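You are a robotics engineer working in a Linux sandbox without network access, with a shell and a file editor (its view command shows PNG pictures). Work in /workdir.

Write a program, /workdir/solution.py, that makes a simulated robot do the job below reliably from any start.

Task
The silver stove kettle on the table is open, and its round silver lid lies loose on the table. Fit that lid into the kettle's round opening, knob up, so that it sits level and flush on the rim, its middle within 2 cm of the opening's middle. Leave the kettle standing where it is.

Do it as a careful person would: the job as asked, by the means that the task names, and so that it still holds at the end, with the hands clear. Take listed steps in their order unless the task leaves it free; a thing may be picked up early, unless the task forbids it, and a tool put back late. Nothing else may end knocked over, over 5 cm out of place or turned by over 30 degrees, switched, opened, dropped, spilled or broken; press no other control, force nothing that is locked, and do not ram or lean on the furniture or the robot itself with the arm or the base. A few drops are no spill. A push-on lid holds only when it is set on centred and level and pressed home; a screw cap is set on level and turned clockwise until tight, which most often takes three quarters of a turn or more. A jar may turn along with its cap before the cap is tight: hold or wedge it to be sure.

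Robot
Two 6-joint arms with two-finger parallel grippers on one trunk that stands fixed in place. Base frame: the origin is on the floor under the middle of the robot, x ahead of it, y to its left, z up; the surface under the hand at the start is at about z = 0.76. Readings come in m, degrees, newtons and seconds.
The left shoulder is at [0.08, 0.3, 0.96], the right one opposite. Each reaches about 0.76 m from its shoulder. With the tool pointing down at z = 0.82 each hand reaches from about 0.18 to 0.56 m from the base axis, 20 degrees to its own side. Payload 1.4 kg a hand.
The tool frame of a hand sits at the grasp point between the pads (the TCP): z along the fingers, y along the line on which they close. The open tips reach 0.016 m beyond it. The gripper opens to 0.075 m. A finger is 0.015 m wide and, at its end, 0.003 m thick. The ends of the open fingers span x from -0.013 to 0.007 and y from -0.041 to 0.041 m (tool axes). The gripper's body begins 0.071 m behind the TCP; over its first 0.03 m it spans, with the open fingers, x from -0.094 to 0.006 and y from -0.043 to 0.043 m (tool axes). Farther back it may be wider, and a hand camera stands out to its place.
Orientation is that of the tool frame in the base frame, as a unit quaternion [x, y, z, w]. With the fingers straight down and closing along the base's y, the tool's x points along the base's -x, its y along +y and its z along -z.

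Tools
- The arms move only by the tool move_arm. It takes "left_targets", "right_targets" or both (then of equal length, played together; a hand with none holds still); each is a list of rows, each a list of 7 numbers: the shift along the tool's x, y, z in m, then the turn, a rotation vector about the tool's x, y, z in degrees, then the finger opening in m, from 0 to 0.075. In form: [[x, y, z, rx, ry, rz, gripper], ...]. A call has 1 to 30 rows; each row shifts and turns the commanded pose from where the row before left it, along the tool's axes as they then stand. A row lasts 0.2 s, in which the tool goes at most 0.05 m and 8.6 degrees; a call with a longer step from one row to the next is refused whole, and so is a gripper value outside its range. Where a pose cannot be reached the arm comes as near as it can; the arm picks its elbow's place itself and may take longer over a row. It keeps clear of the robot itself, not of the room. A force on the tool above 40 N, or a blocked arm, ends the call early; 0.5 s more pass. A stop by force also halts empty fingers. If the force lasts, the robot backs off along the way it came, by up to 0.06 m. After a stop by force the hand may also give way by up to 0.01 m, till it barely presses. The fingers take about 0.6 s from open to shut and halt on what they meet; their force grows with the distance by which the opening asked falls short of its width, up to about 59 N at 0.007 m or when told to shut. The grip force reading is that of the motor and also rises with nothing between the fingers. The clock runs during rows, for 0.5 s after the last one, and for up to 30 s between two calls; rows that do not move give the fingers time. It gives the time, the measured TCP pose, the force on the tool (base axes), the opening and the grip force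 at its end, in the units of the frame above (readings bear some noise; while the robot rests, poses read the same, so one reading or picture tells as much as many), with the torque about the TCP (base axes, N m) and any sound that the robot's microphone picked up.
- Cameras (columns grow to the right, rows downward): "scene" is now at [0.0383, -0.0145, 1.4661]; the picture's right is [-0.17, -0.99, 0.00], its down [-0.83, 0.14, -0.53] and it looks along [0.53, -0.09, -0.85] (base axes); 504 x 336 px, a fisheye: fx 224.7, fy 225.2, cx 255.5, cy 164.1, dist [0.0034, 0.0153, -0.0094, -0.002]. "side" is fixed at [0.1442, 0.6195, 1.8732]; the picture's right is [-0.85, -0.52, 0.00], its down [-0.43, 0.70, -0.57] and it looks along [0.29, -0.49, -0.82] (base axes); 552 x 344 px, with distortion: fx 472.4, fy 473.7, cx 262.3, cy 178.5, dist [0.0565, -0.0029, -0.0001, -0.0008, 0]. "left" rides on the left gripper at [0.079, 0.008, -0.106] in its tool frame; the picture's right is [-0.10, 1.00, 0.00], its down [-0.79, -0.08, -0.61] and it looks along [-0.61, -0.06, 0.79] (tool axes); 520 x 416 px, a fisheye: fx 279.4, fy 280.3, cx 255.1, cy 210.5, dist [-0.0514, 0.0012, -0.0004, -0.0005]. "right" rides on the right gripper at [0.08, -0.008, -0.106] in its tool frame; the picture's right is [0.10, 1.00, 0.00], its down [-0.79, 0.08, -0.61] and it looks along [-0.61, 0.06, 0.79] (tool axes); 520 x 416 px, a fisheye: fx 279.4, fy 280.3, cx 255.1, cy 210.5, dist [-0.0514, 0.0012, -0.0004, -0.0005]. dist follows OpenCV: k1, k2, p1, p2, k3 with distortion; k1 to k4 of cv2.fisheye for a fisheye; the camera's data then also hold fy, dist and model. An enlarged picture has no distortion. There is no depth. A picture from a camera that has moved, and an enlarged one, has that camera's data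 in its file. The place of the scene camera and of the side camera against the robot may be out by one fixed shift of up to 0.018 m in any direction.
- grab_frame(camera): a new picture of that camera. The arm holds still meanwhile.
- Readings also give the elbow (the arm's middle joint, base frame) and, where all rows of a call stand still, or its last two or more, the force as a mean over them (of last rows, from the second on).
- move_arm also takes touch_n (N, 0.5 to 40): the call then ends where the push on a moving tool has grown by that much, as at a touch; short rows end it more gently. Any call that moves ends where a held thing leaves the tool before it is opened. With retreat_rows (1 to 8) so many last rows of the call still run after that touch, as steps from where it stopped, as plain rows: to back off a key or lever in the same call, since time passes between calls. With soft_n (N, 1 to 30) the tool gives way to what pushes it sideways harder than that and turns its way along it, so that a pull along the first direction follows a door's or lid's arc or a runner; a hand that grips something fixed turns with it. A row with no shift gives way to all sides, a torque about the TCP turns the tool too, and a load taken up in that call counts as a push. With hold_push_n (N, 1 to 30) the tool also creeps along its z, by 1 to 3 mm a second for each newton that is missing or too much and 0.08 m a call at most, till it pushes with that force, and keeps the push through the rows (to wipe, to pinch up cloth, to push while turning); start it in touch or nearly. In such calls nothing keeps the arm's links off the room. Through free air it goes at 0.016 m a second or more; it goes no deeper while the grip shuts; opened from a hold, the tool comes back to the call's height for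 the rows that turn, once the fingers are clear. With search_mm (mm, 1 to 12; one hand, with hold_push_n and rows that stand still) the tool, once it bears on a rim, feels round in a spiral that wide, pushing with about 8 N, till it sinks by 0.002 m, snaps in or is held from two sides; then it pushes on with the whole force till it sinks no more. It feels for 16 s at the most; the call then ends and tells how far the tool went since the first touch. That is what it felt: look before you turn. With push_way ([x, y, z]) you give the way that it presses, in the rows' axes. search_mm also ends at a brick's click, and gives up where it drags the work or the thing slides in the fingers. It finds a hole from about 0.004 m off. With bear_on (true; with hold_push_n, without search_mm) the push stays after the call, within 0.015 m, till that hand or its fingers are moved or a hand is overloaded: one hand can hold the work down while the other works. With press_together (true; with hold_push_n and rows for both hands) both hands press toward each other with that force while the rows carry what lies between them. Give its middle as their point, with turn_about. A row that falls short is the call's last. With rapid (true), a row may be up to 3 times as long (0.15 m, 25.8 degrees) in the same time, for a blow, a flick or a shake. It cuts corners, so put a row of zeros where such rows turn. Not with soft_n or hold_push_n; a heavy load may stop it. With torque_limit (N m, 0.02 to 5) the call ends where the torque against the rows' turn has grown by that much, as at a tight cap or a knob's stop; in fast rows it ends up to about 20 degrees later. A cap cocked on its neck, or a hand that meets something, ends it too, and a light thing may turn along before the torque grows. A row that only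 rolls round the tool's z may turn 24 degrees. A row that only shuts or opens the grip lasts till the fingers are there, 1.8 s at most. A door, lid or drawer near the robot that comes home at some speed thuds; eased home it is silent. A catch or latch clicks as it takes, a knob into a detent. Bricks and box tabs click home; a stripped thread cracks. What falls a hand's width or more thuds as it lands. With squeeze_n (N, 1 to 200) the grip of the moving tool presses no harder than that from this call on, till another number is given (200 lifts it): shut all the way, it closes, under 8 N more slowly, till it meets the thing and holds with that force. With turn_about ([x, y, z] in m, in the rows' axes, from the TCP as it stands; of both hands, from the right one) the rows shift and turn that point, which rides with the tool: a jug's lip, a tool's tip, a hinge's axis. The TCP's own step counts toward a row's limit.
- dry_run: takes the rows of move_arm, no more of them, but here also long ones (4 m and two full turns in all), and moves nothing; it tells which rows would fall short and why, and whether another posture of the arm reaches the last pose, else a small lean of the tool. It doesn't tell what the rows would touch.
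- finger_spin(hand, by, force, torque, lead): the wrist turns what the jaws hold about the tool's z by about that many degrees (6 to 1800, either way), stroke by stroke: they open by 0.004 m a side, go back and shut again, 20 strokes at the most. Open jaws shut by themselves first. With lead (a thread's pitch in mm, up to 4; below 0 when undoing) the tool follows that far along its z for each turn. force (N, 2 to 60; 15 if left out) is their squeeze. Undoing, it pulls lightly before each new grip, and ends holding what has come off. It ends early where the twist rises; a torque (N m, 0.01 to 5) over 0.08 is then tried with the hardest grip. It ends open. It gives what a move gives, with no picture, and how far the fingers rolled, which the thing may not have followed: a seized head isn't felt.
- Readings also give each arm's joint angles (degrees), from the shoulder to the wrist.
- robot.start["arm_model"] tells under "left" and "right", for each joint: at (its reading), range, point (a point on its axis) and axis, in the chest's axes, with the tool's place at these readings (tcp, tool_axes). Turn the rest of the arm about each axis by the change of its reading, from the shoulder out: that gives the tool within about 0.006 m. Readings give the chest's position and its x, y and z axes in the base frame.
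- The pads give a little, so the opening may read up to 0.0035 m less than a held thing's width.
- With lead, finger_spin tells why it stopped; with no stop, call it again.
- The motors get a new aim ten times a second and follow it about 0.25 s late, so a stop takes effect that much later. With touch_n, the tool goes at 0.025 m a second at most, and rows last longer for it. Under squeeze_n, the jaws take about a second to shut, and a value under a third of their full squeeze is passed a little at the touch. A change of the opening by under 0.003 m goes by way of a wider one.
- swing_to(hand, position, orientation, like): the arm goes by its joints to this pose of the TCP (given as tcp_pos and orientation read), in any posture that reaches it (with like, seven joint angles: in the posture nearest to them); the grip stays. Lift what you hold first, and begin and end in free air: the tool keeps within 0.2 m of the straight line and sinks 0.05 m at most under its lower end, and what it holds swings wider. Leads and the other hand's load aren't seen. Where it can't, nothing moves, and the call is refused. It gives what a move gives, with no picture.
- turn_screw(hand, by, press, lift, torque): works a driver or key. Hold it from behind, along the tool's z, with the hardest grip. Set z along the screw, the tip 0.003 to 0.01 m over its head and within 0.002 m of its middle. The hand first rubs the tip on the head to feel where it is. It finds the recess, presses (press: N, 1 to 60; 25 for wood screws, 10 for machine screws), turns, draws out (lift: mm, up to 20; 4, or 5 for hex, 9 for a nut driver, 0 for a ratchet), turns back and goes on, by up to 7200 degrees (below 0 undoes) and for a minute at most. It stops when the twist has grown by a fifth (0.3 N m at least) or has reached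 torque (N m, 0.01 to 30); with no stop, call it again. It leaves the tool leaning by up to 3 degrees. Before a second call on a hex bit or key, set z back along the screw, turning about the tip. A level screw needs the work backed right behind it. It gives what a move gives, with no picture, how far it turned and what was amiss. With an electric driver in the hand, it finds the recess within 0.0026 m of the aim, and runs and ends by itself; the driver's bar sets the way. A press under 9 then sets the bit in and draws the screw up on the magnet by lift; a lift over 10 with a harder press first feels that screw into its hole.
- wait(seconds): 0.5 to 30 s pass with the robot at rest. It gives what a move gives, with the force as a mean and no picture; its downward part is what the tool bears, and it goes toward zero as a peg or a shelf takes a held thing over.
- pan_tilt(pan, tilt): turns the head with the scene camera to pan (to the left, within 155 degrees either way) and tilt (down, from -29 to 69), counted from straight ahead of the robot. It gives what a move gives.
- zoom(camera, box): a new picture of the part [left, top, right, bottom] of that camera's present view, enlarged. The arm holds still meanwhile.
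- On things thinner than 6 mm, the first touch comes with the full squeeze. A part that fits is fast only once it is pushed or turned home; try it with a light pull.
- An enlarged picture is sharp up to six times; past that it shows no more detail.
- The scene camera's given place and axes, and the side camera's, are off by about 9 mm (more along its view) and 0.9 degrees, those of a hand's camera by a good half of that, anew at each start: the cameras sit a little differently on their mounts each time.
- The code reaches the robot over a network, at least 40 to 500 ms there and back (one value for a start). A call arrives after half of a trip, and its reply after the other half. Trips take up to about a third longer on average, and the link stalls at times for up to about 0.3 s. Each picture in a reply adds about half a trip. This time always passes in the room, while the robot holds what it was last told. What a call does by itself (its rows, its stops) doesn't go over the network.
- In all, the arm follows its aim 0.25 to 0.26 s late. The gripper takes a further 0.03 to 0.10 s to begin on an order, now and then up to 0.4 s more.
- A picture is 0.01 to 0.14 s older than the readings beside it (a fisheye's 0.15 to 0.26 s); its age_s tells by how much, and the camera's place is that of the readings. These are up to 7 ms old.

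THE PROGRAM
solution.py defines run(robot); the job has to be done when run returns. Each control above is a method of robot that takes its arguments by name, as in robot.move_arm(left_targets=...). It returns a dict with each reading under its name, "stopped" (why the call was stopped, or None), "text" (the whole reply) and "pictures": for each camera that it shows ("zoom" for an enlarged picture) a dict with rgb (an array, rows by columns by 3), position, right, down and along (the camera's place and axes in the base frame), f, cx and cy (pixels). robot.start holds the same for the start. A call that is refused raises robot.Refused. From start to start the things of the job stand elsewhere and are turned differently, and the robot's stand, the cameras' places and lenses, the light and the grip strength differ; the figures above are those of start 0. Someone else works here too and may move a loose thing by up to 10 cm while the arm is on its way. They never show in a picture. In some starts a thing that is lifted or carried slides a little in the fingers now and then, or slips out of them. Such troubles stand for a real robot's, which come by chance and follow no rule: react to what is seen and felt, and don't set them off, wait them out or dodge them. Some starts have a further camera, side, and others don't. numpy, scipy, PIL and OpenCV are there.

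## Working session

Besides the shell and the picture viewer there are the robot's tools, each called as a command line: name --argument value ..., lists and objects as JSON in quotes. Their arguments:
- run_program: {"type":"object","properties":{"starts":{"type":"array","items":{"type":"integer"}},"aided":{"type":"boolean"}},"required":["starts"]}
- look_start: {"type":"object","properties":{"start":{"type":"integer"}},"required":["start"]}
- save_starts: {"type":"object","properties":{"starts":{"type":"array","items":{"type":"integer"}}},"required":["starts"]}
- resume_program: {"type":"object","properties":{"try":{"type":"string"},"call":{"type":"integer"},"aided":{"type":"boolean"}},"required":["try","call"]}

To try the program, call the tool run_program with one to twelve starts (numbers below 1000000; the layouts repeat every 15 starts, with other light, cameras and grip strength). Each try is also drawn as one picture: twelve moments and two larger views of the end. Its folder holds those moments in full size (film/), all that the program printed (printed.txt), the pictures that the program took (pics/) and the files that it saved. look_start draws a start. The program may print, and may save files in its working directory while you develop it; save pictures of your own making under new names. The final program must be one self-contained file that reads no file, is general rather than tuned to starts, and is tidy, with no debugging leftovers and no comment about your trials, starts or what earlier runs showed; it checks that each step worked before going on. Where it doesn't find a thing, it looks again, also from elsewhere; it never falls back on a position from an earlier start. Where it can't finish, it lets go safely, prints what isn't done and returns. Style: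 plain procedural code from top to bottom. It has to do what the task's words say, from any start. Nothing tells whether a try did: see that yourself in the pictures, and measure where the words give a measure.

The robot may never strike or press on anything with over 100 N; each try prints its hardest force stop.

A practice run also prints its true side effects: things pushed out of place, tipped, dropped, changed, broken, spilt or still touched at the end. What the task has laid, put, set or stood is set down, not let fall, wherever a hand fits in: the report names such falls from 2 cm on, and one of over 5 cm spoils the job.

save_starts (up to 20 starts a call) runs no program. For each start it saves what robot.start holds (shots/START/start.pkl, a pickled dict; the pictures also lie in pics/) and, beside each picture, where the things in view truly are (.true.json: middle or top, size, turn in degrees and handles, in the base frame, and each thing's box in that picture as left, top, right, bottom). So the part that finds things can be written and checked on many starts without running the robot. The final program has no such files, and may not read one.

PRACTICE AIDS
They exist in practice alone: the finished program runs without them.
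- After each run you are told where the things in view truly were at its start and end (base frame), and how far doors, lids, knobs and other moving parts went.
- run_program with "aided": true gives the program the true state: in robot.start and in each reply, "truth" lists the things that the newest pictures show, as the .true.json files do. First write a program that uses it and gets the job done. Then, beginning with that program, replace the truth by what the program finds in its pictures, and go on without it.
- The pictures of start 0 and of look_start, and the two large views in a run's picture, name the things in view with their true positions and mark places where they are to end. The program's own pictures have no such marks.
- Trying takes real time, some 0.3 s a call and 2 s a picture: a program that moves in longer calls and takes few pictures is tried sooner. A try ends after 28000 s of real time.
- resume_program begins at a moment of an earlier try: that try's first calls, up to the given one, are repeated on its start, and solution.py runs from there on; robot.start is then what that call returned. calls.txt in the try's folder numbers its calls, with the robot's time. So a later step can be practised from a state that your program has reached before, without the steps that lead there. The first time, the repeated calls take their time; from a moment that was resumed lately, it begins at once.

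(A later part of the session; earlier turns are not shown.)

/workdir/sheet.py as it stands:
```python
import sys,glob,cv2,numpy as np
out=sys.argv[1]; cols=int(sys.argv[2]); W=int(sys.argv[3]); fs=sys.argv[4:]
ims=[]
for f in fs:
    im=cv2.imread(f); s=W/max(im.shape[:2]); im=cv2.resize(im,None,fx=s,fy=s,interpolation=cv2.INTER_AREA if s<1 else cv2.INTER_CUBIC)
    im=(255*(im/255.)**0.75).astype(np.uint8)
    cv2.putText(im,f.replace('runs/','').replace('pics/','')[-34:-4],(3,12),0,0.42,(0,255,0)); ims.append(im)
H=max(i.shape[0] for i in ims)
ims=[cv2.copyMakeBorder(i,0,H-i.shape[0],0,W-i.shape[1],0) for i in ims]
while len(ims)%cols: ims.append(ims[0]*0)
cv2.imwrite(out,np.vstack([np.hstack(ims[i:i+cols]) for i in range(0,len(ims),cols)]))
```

View /workdir/v/a.png

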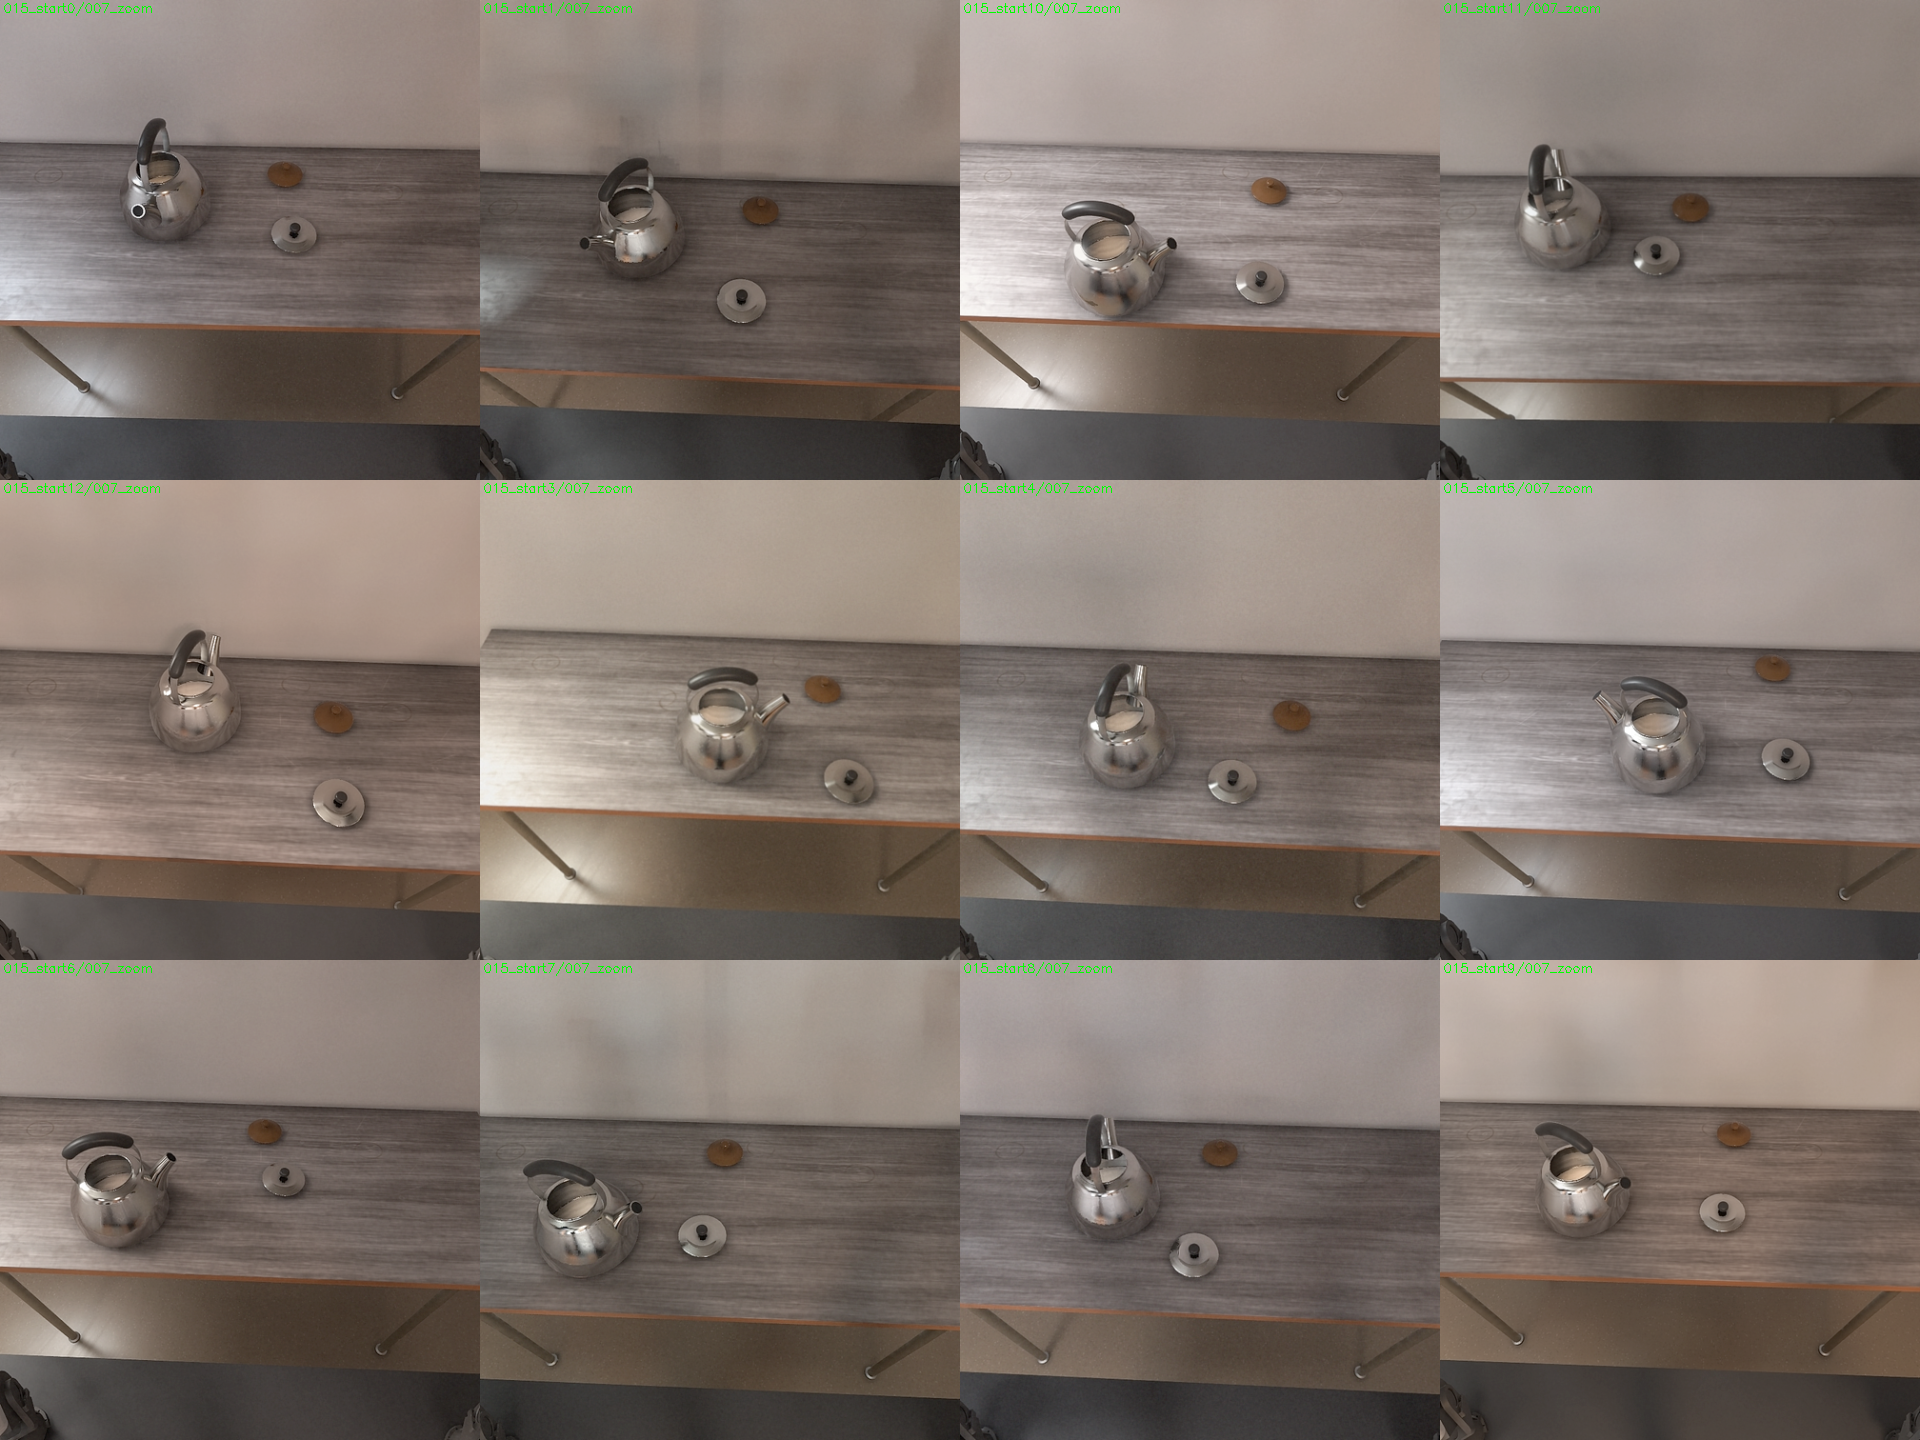

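View /workdir/v/b.png

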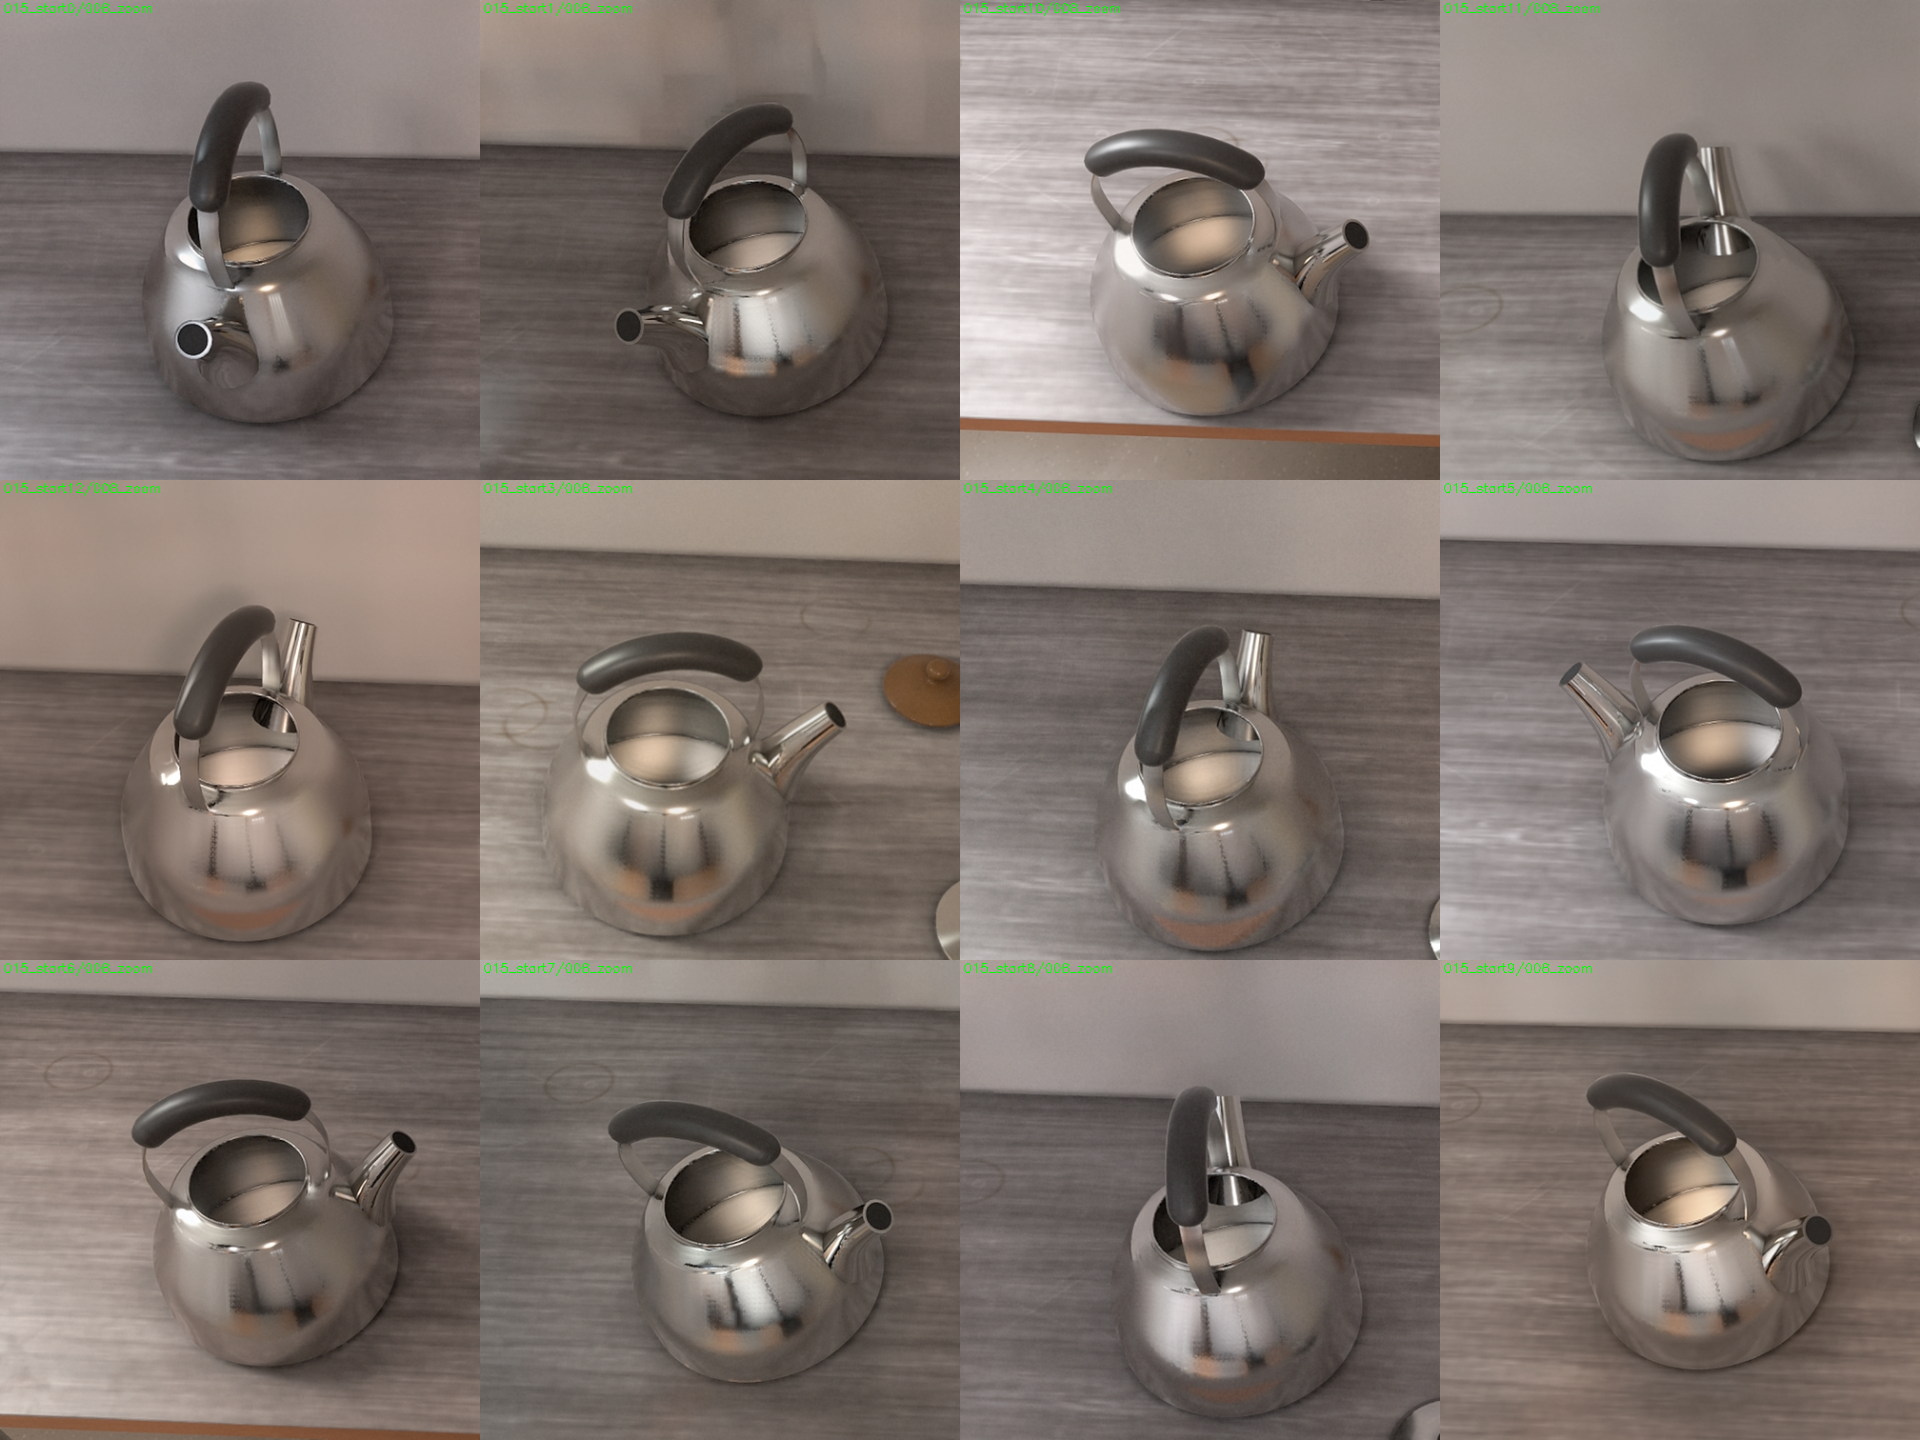

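View /workdir/v/c.png

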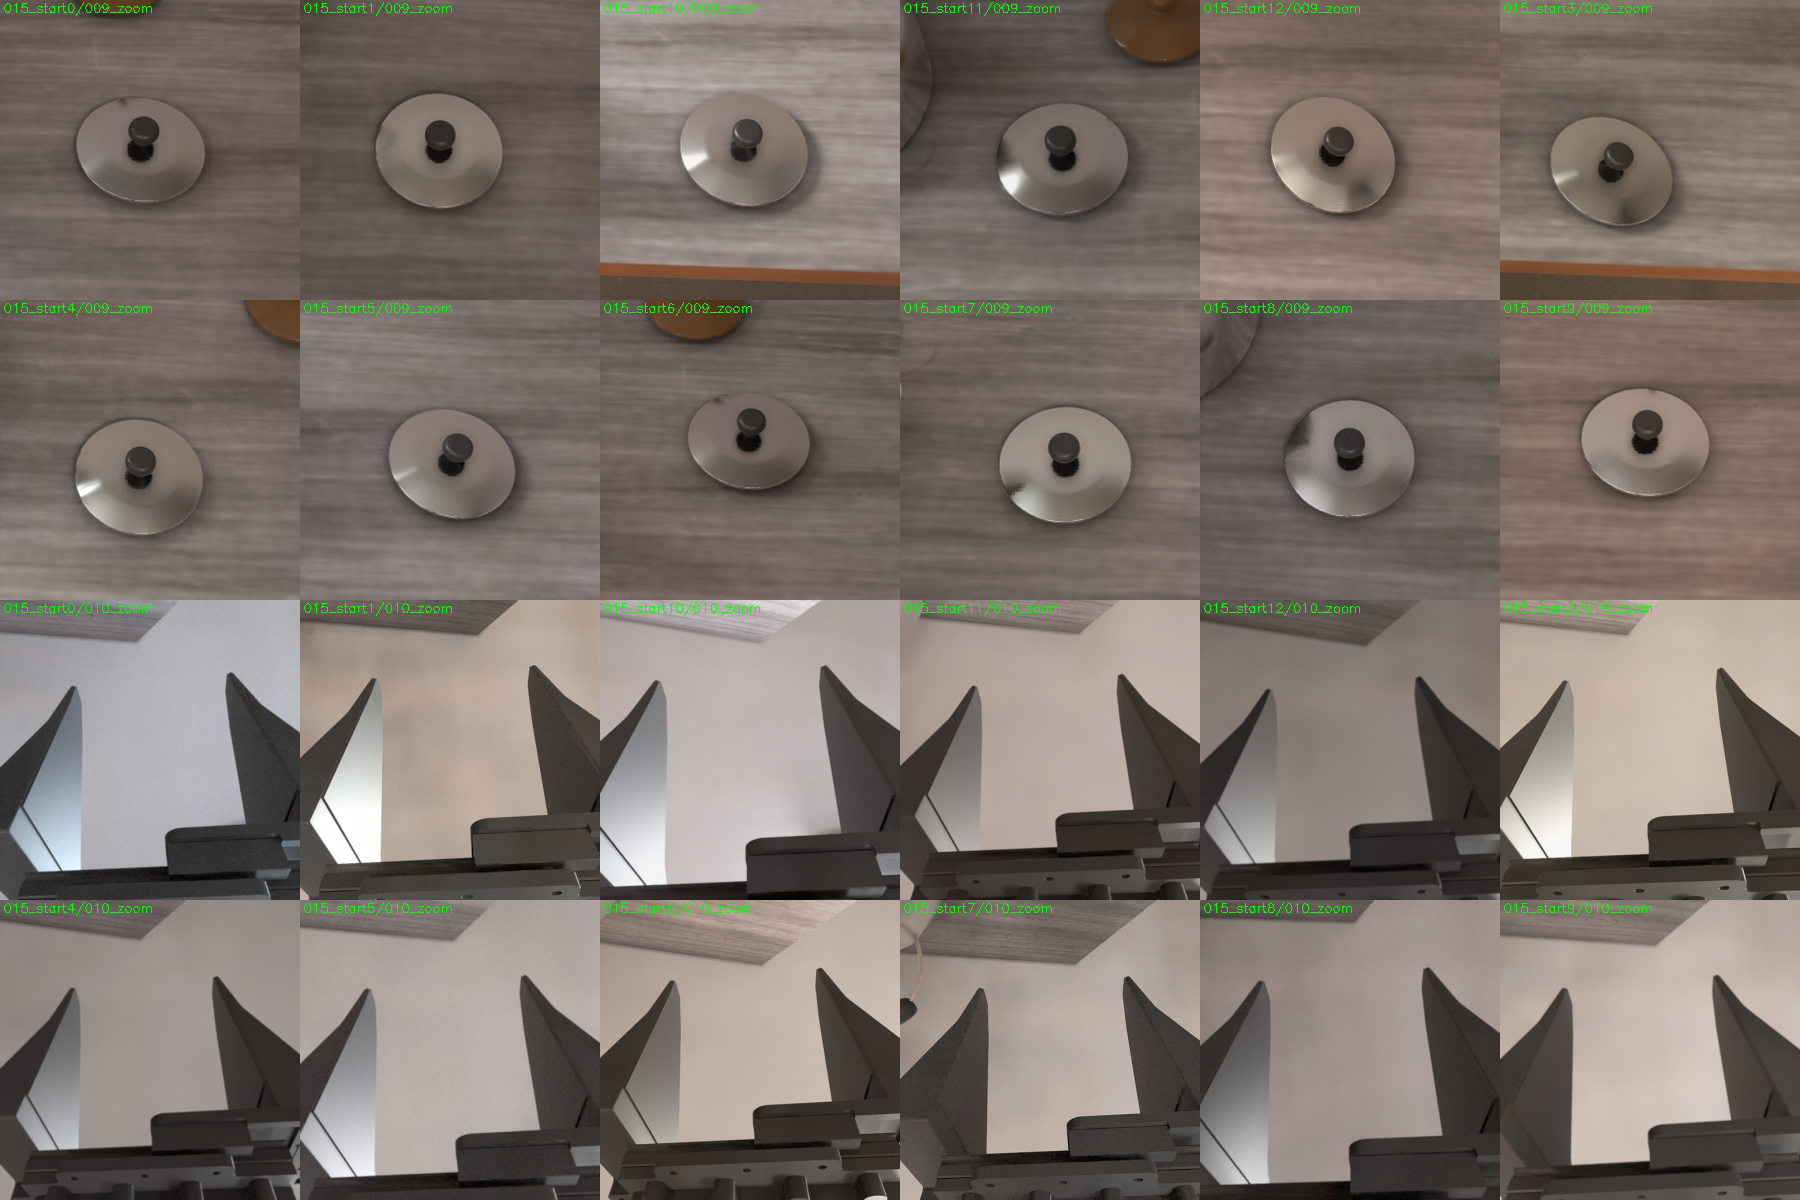

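```bash
cd /workdir; ls runs/014_start2/pics/*.png | tr '\n' ' '; ls runs/009_start2/pics/*.png | tr '\n' ' '; cat runs/014_start2/printed.txt | cut -c1-220 | head -50; python3 sheet.py v/a.png 3 600 runs/014_start2/pics/0{25,27,29,62,64}*.png; cat t_seat.py
```

```text
runs/014_start2/pics/024_right.png runs/014_start2/pics/025_zoom.png runs/014_start2/pics/027_zoom.png runs/014_start2/pics/029_zoom.png runs/014_start2/pics/062_zoom.png runs/014_start2/pics/064_zoom.png runs/009_start2/pics/000_left.png runs/009_start2/pics/000_right.png runs/009_start2/pics/000_scene.png runs/009_start2/pics/000_side.png runs/009_start2/pics/009_right.png runs/009_start2/pics/010_zoom.png runs/009_start2/pics/014_right.png runs/009_start2/pics/015_zoom.png runs/009_start2/pics/019_left.png runs/009_start2/pics/020_zoom.png runs/009_start2/pics/021_right.png runs/009_start2/pics/022_zoom.png runs/009_start2/pics/023_scene.png runs/009_start2/pics/024_zoom.png swing meas-cmd [-0.4  0.  -9.2] [-0.7  0.8  0.8] true-meas [  9.4  -9.2 -20.8] knob [-153.   -3. 1022.] 21 26.4
b meas-cmd [-0.8 -0.3  1.3] [-0.1  0.1 -0.1] true-meas [ 11.9  -5.1 -21.3] knob [-101.    0.  987.] 31 29.1
c meas-cmd [-0.3  1.6  3. ] [-0.2  0.1 -0.1] true-meas [ 12.3  -7.1 -22. ] knob [-100.    0.  944.] 31 31.0
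left meas-cmd [-1.   0.4 -0.4] [-0.4  0.4 -0. ] true-meas [ 13.   -7.9 -21.6] knob [-100.    0.  941.] 31 32.6
left meas-cmd [-1.1 -1.3 -3.3] [-0.7  0.5  0.1] true-meas [ 13.2  -8.2 -21.7] knob [-100.    0.  938.] 31 33.7
left meas-cmd [-1.  -2.5 -3.1] [-0.6  0.6  0.1] true-meas [ 13.2  -8.  -21.9] knob [-100.    1.  938.] 31 34.8
left meas-cmd [-0.5 -2.5 -1.4] [-0.4  0.4  0.1] true-meas [ 13.9  -9.2 -21.6] knob [-99.   2. 940.] 31 35.8
right meas-cmd [-0.3 -0.7 -1.2] [-0.4  0.4  0.1] true-meas [ 13.7  -9.  -21.8] knob [-99.   2. 940.] 31 36.8
right meas-cmd [-0.   0.7 -1.1] [-0.4  0.4  0. ] true-meas [ 13.4  -8.3 -21.9] knob [-99.   2. 940.] 31 37.8
right meas-cmd [ 0.4  1.  -1.7] [-0.5  0.4 -0.1] true-meas [ 12.9  -6.7 -22.3] knob [-99.   2. 939.] 31 38.8
right meas-cmd [-0.7  0.8 -5.3] [-0.8  0.7 -0.1] true-meas [ 11.8  -6.2 -22.7] knob [-101.    0.  935.] 31 39.8
up meas-cmd [-0.6  0.8 -7. ] [-0.8  0.8 -0.1] true-meas [ 11.7  -6.2 -23. ] knob [-101.    0.  935.] 31 40.9
up meas-cmd [-0.3  0.5 -8.9] [-0.8  0.8 -0.1] true-meas [ 11.4  -5.8 -23.1] knob [-101.    0.  935.] 31 41.9
up meas-cmd [ -0.6   0.3 -11.8] [-1.   0.8 -0.1] true-meas [ 11.6  -6.7 -23.2] knob [-101.   -1.  934.] 30 43.0
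up meas-cmd [ -0.8   0.3 -12.5] [-1.   1.  -0.1] true-meas [ 11.8  -6.7 -23.5] knob [-101.   -1.  935.] 30 44.0
down meas-cmd [ -1.1   0.7 -10.5] [-1.   1.  -0.1] true-meas [ 12.   -7.  -22.5] knob [-101.   -1.  936.] 30 45.0
down meas-cmd [-0.7  0.2 -8.8] [-1.   1.  -0.1] true-meas [ 11.7  -6.6 -22.2] knob [-101.   -1.  936.] 30 46.0
down meas-cmd [-1.1  0.5 -6.8] [-1.   1.  -0.1] true-meas [ 12.1  -6.8 -23.2] knob [-101.   -1.  935.] 30 47.0
down meas-cmd [-1.3  0.1 -5.4] [-0.9  0.8 -0. ] true-meas [ 12.2  -6.5 -22.6] knob [-101.   -1.  935.] 30 48.1
fwd meas-cmd [-2.8 -0.6 -5.5] [-0.9  0.8 -0. ] true-meas [ 11.7  -5.8 -22.5] knob [-101.   -1.  935.] 30 49.1
fwd meas-cmd [-4.1 -1.3 -5.5] [-0.9  0.8 -0. ] true-meas [ 11.9  -6.2 -22.5] knob [-101.   -2.  935.] 30 50.1
fwd meas-cmd [-3.8 -0.6 -1.5] [-0.4  0.5 -0.2] true-meas [ 11.8  -6.2 -22.5] knob [-98.  -1. 939.] 31 51.1
fwd meas-cmd [-3.8 -1.3 -1.2] [-0.4  0.4 -0.2] true-meas [ 11.7  -5.8 -21.8] knob [-96.  -1. 940.] 31 52.2
back meas-cmd [-2.1 -0.9 -1.1] [-0.4  0.4 -0.3] true-meas [ 12.   -6.1 -21.9] knob [-96.  -1. 940.] 31 53.2
back meas-cmd [-0.3 -0.7 -0.7] [-0.4  0.4 -0.1] true-meas [ 12.2  -6.4 -22.3] knob [-96.  -1. 940.] 31 54.2
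back meas-cmd [-0.2 -0.  -2.8] [-0.6  0.6 -0. ] true-meas [ 12.9  -7.9 -22.2] knob [-98.  -2. 938.] 31 55.2
back meas-cmd [ 0.2 -1.  -5.9] [-0.8  0.8  0.1] true-meas [ 13.3  -8.7 -23.1] knob [-99.  -4. 934.] 30 56.3
wait meas-cmd [ 0.1 -1.  -6. ] [-0.8  0.8  0.1] true-meas [ 13.4  -8.8 -23. ] knob [-99.  -4. 934.] 30 59.1
d meas-cmd [-1.9 -1.3 -0.4] [ 0.   0.1 -0.2] true-meas [ 12.1  -5.5 -22.6] knob [-62.  -1. 940.] 31 60.5
e meas-cmd [-3.8 -0.2 -0.4] [ 0.1  0.1 -0.1] true-meas [ 11.6  -5.5 -22.6] knob [-28.   0. 940.] 31 62.2
def lid(r):
    t=truth(r,'stove kettle lid'); K=truth(r,'stove kettle')
    k=np.array(K['handles'][0]); L=np.array(t['handles'][0]); h=np.radians(8); d=L-k
    print('     knob fwd %.0f left %.0f z %.3f'%(1000*(d[0]*np.cos(h)+d[1]*np.sin(h)),1000*(-d[0]*np.sin(h)+d[1]*np.cos(h)),L[2]),'tilt',t['tilt'],'kettle',K['centre'],K['yaw'],r['right_tcp_pos'],r['right_force'],r['right_width'],r['stopped'])
    return L
def shift(robot,r,d,g=0.0,**kw):
    p,R=pose(r,'right')
    return goto(robot,r,'right',p+d,R,g,step=0.005,**kw)
def run(robot):
    r=robot.start
    n=toolR(8,0)[:,2]; s=toolR(8,0)[:,1]; up=np.array([0,0,1.])
    k=np.array([0.5903,0.0757,0])+EF*n+EL*s
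    def to(f,z,it=2,**kw):
        nonlocal r
        for i in range(it):
            L=np.array(truth(r,'stove kettle lid')['handles'][0])
            r=shift(robot,r,k+f*n+[0,0,z]-L,**kw)
        lid(r)
    r=robot.wait(seconds=0.5)
    to(-0.08,0.943,1)
    to(-0.019,0.941,3)
    for f,z in [(0,-0.01),(0.005,-0.007),(0.006,-0.006),(0.006,-0.005),(0.002,-0.004)]:
        r=shift(robot,r,f*n+z*up,squeeze_n=4); lid(r)
    r=robot.move_arm(right_targets=[[0,0,0,0,0,0,0.04]]*3); lid(r)
    r=shift(robot,r,0.007*up,0.04); lid(r)
    r=shift(robot,r,-0.09*n,0.04); lid(r)
    zoomat(robot,'left',k+[-0.01,0,0.925],0.08)
```

View /workdir/v/a.png

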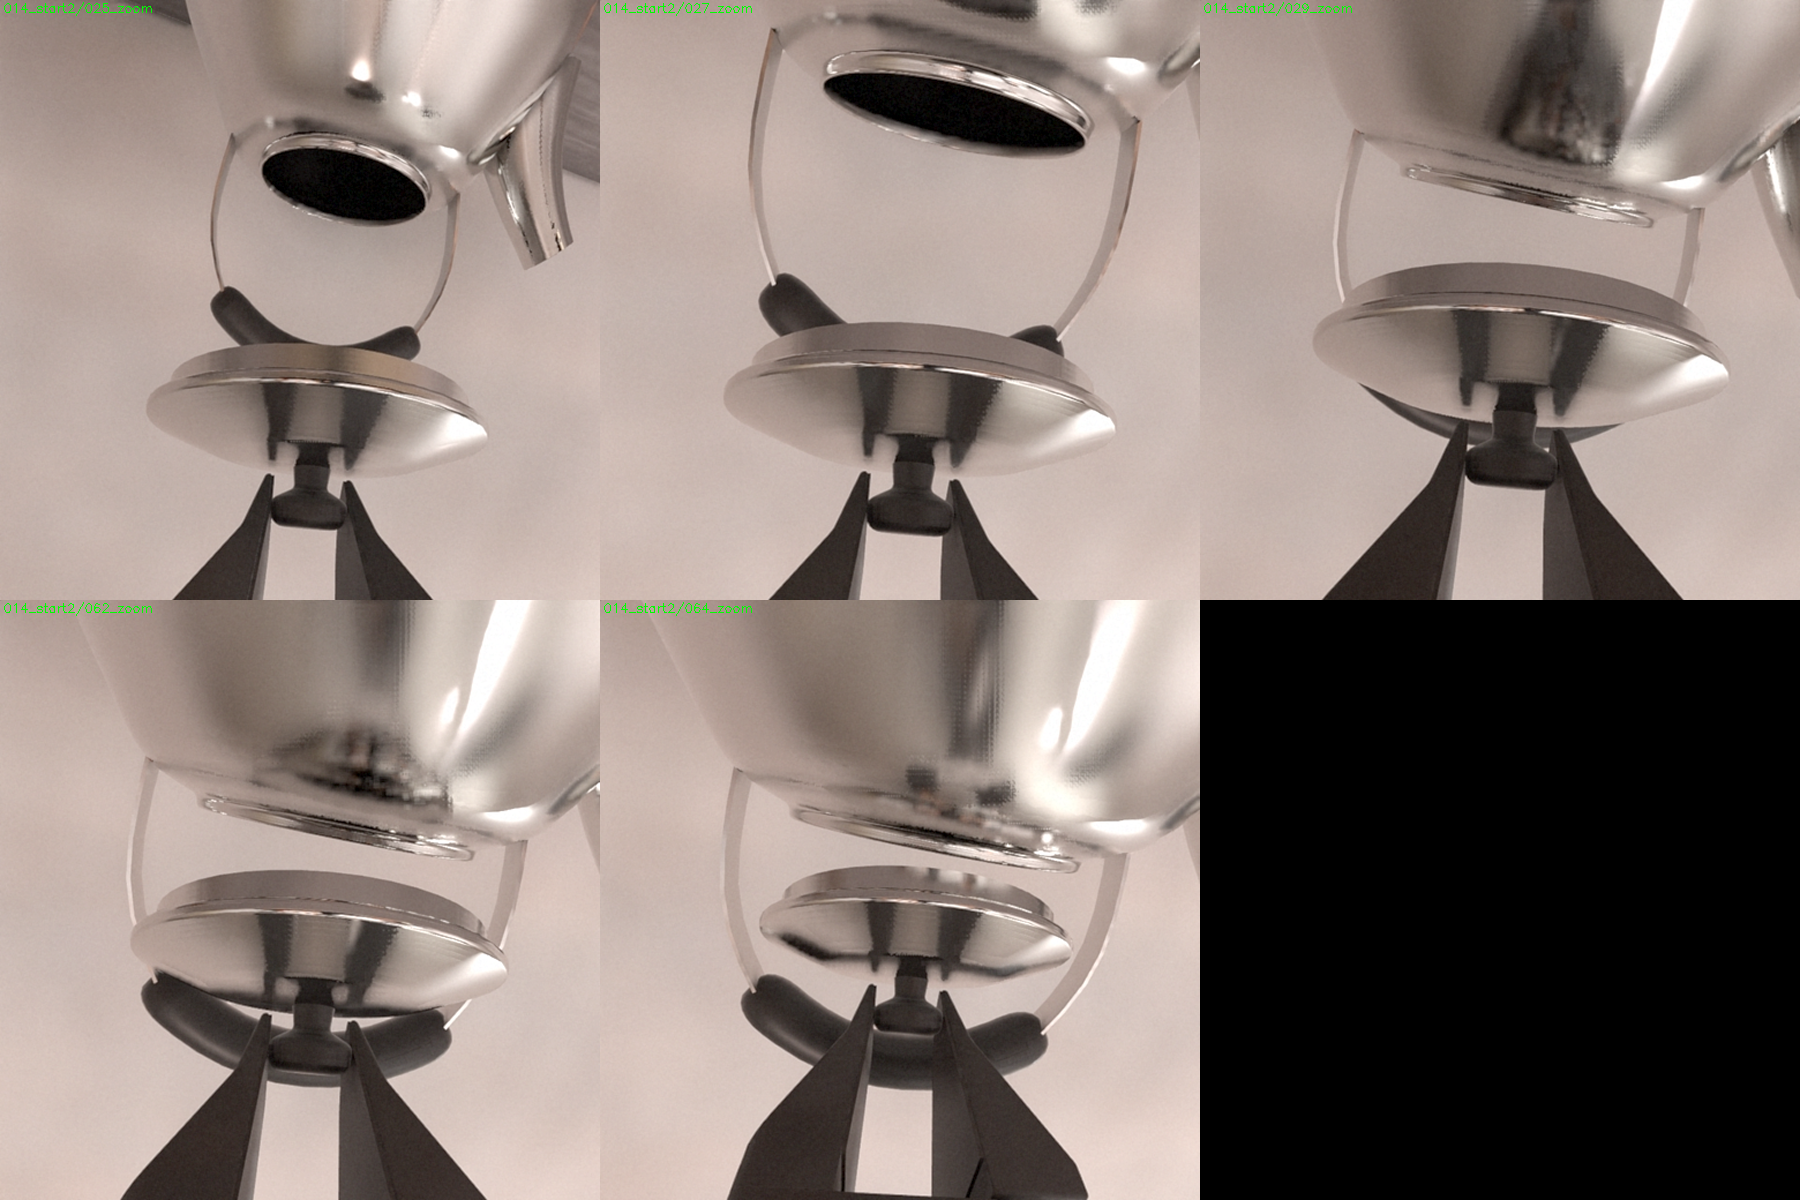

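```bash
cd /workdir; python3 - <<'E'
import cv2,numpy as np
fs=['runs/005_start2/pics/008_zoom.png','runs/005_start2/pics/010_zoom.png','runs/014_start2/pics/027_zoom.png','runs/009_start2/pics/010_zoom.png']
ims=[]
for i,f in enumerate(fs):
    im=cv2.imread(f); im=cv2.resize(im,(900,900),interpolation=cv2.INTER_CUBIC)
    if i>=2: im=im[::-1,::-1]
    ims.append((255*(im/255.)**0.7).astype(np.uint8))
cv2.imwrite('v/a.png',np.vstack([np.hstack(ims[:2]),np.hstack(ims[2:])]))
E
```

```text
(no output)
```

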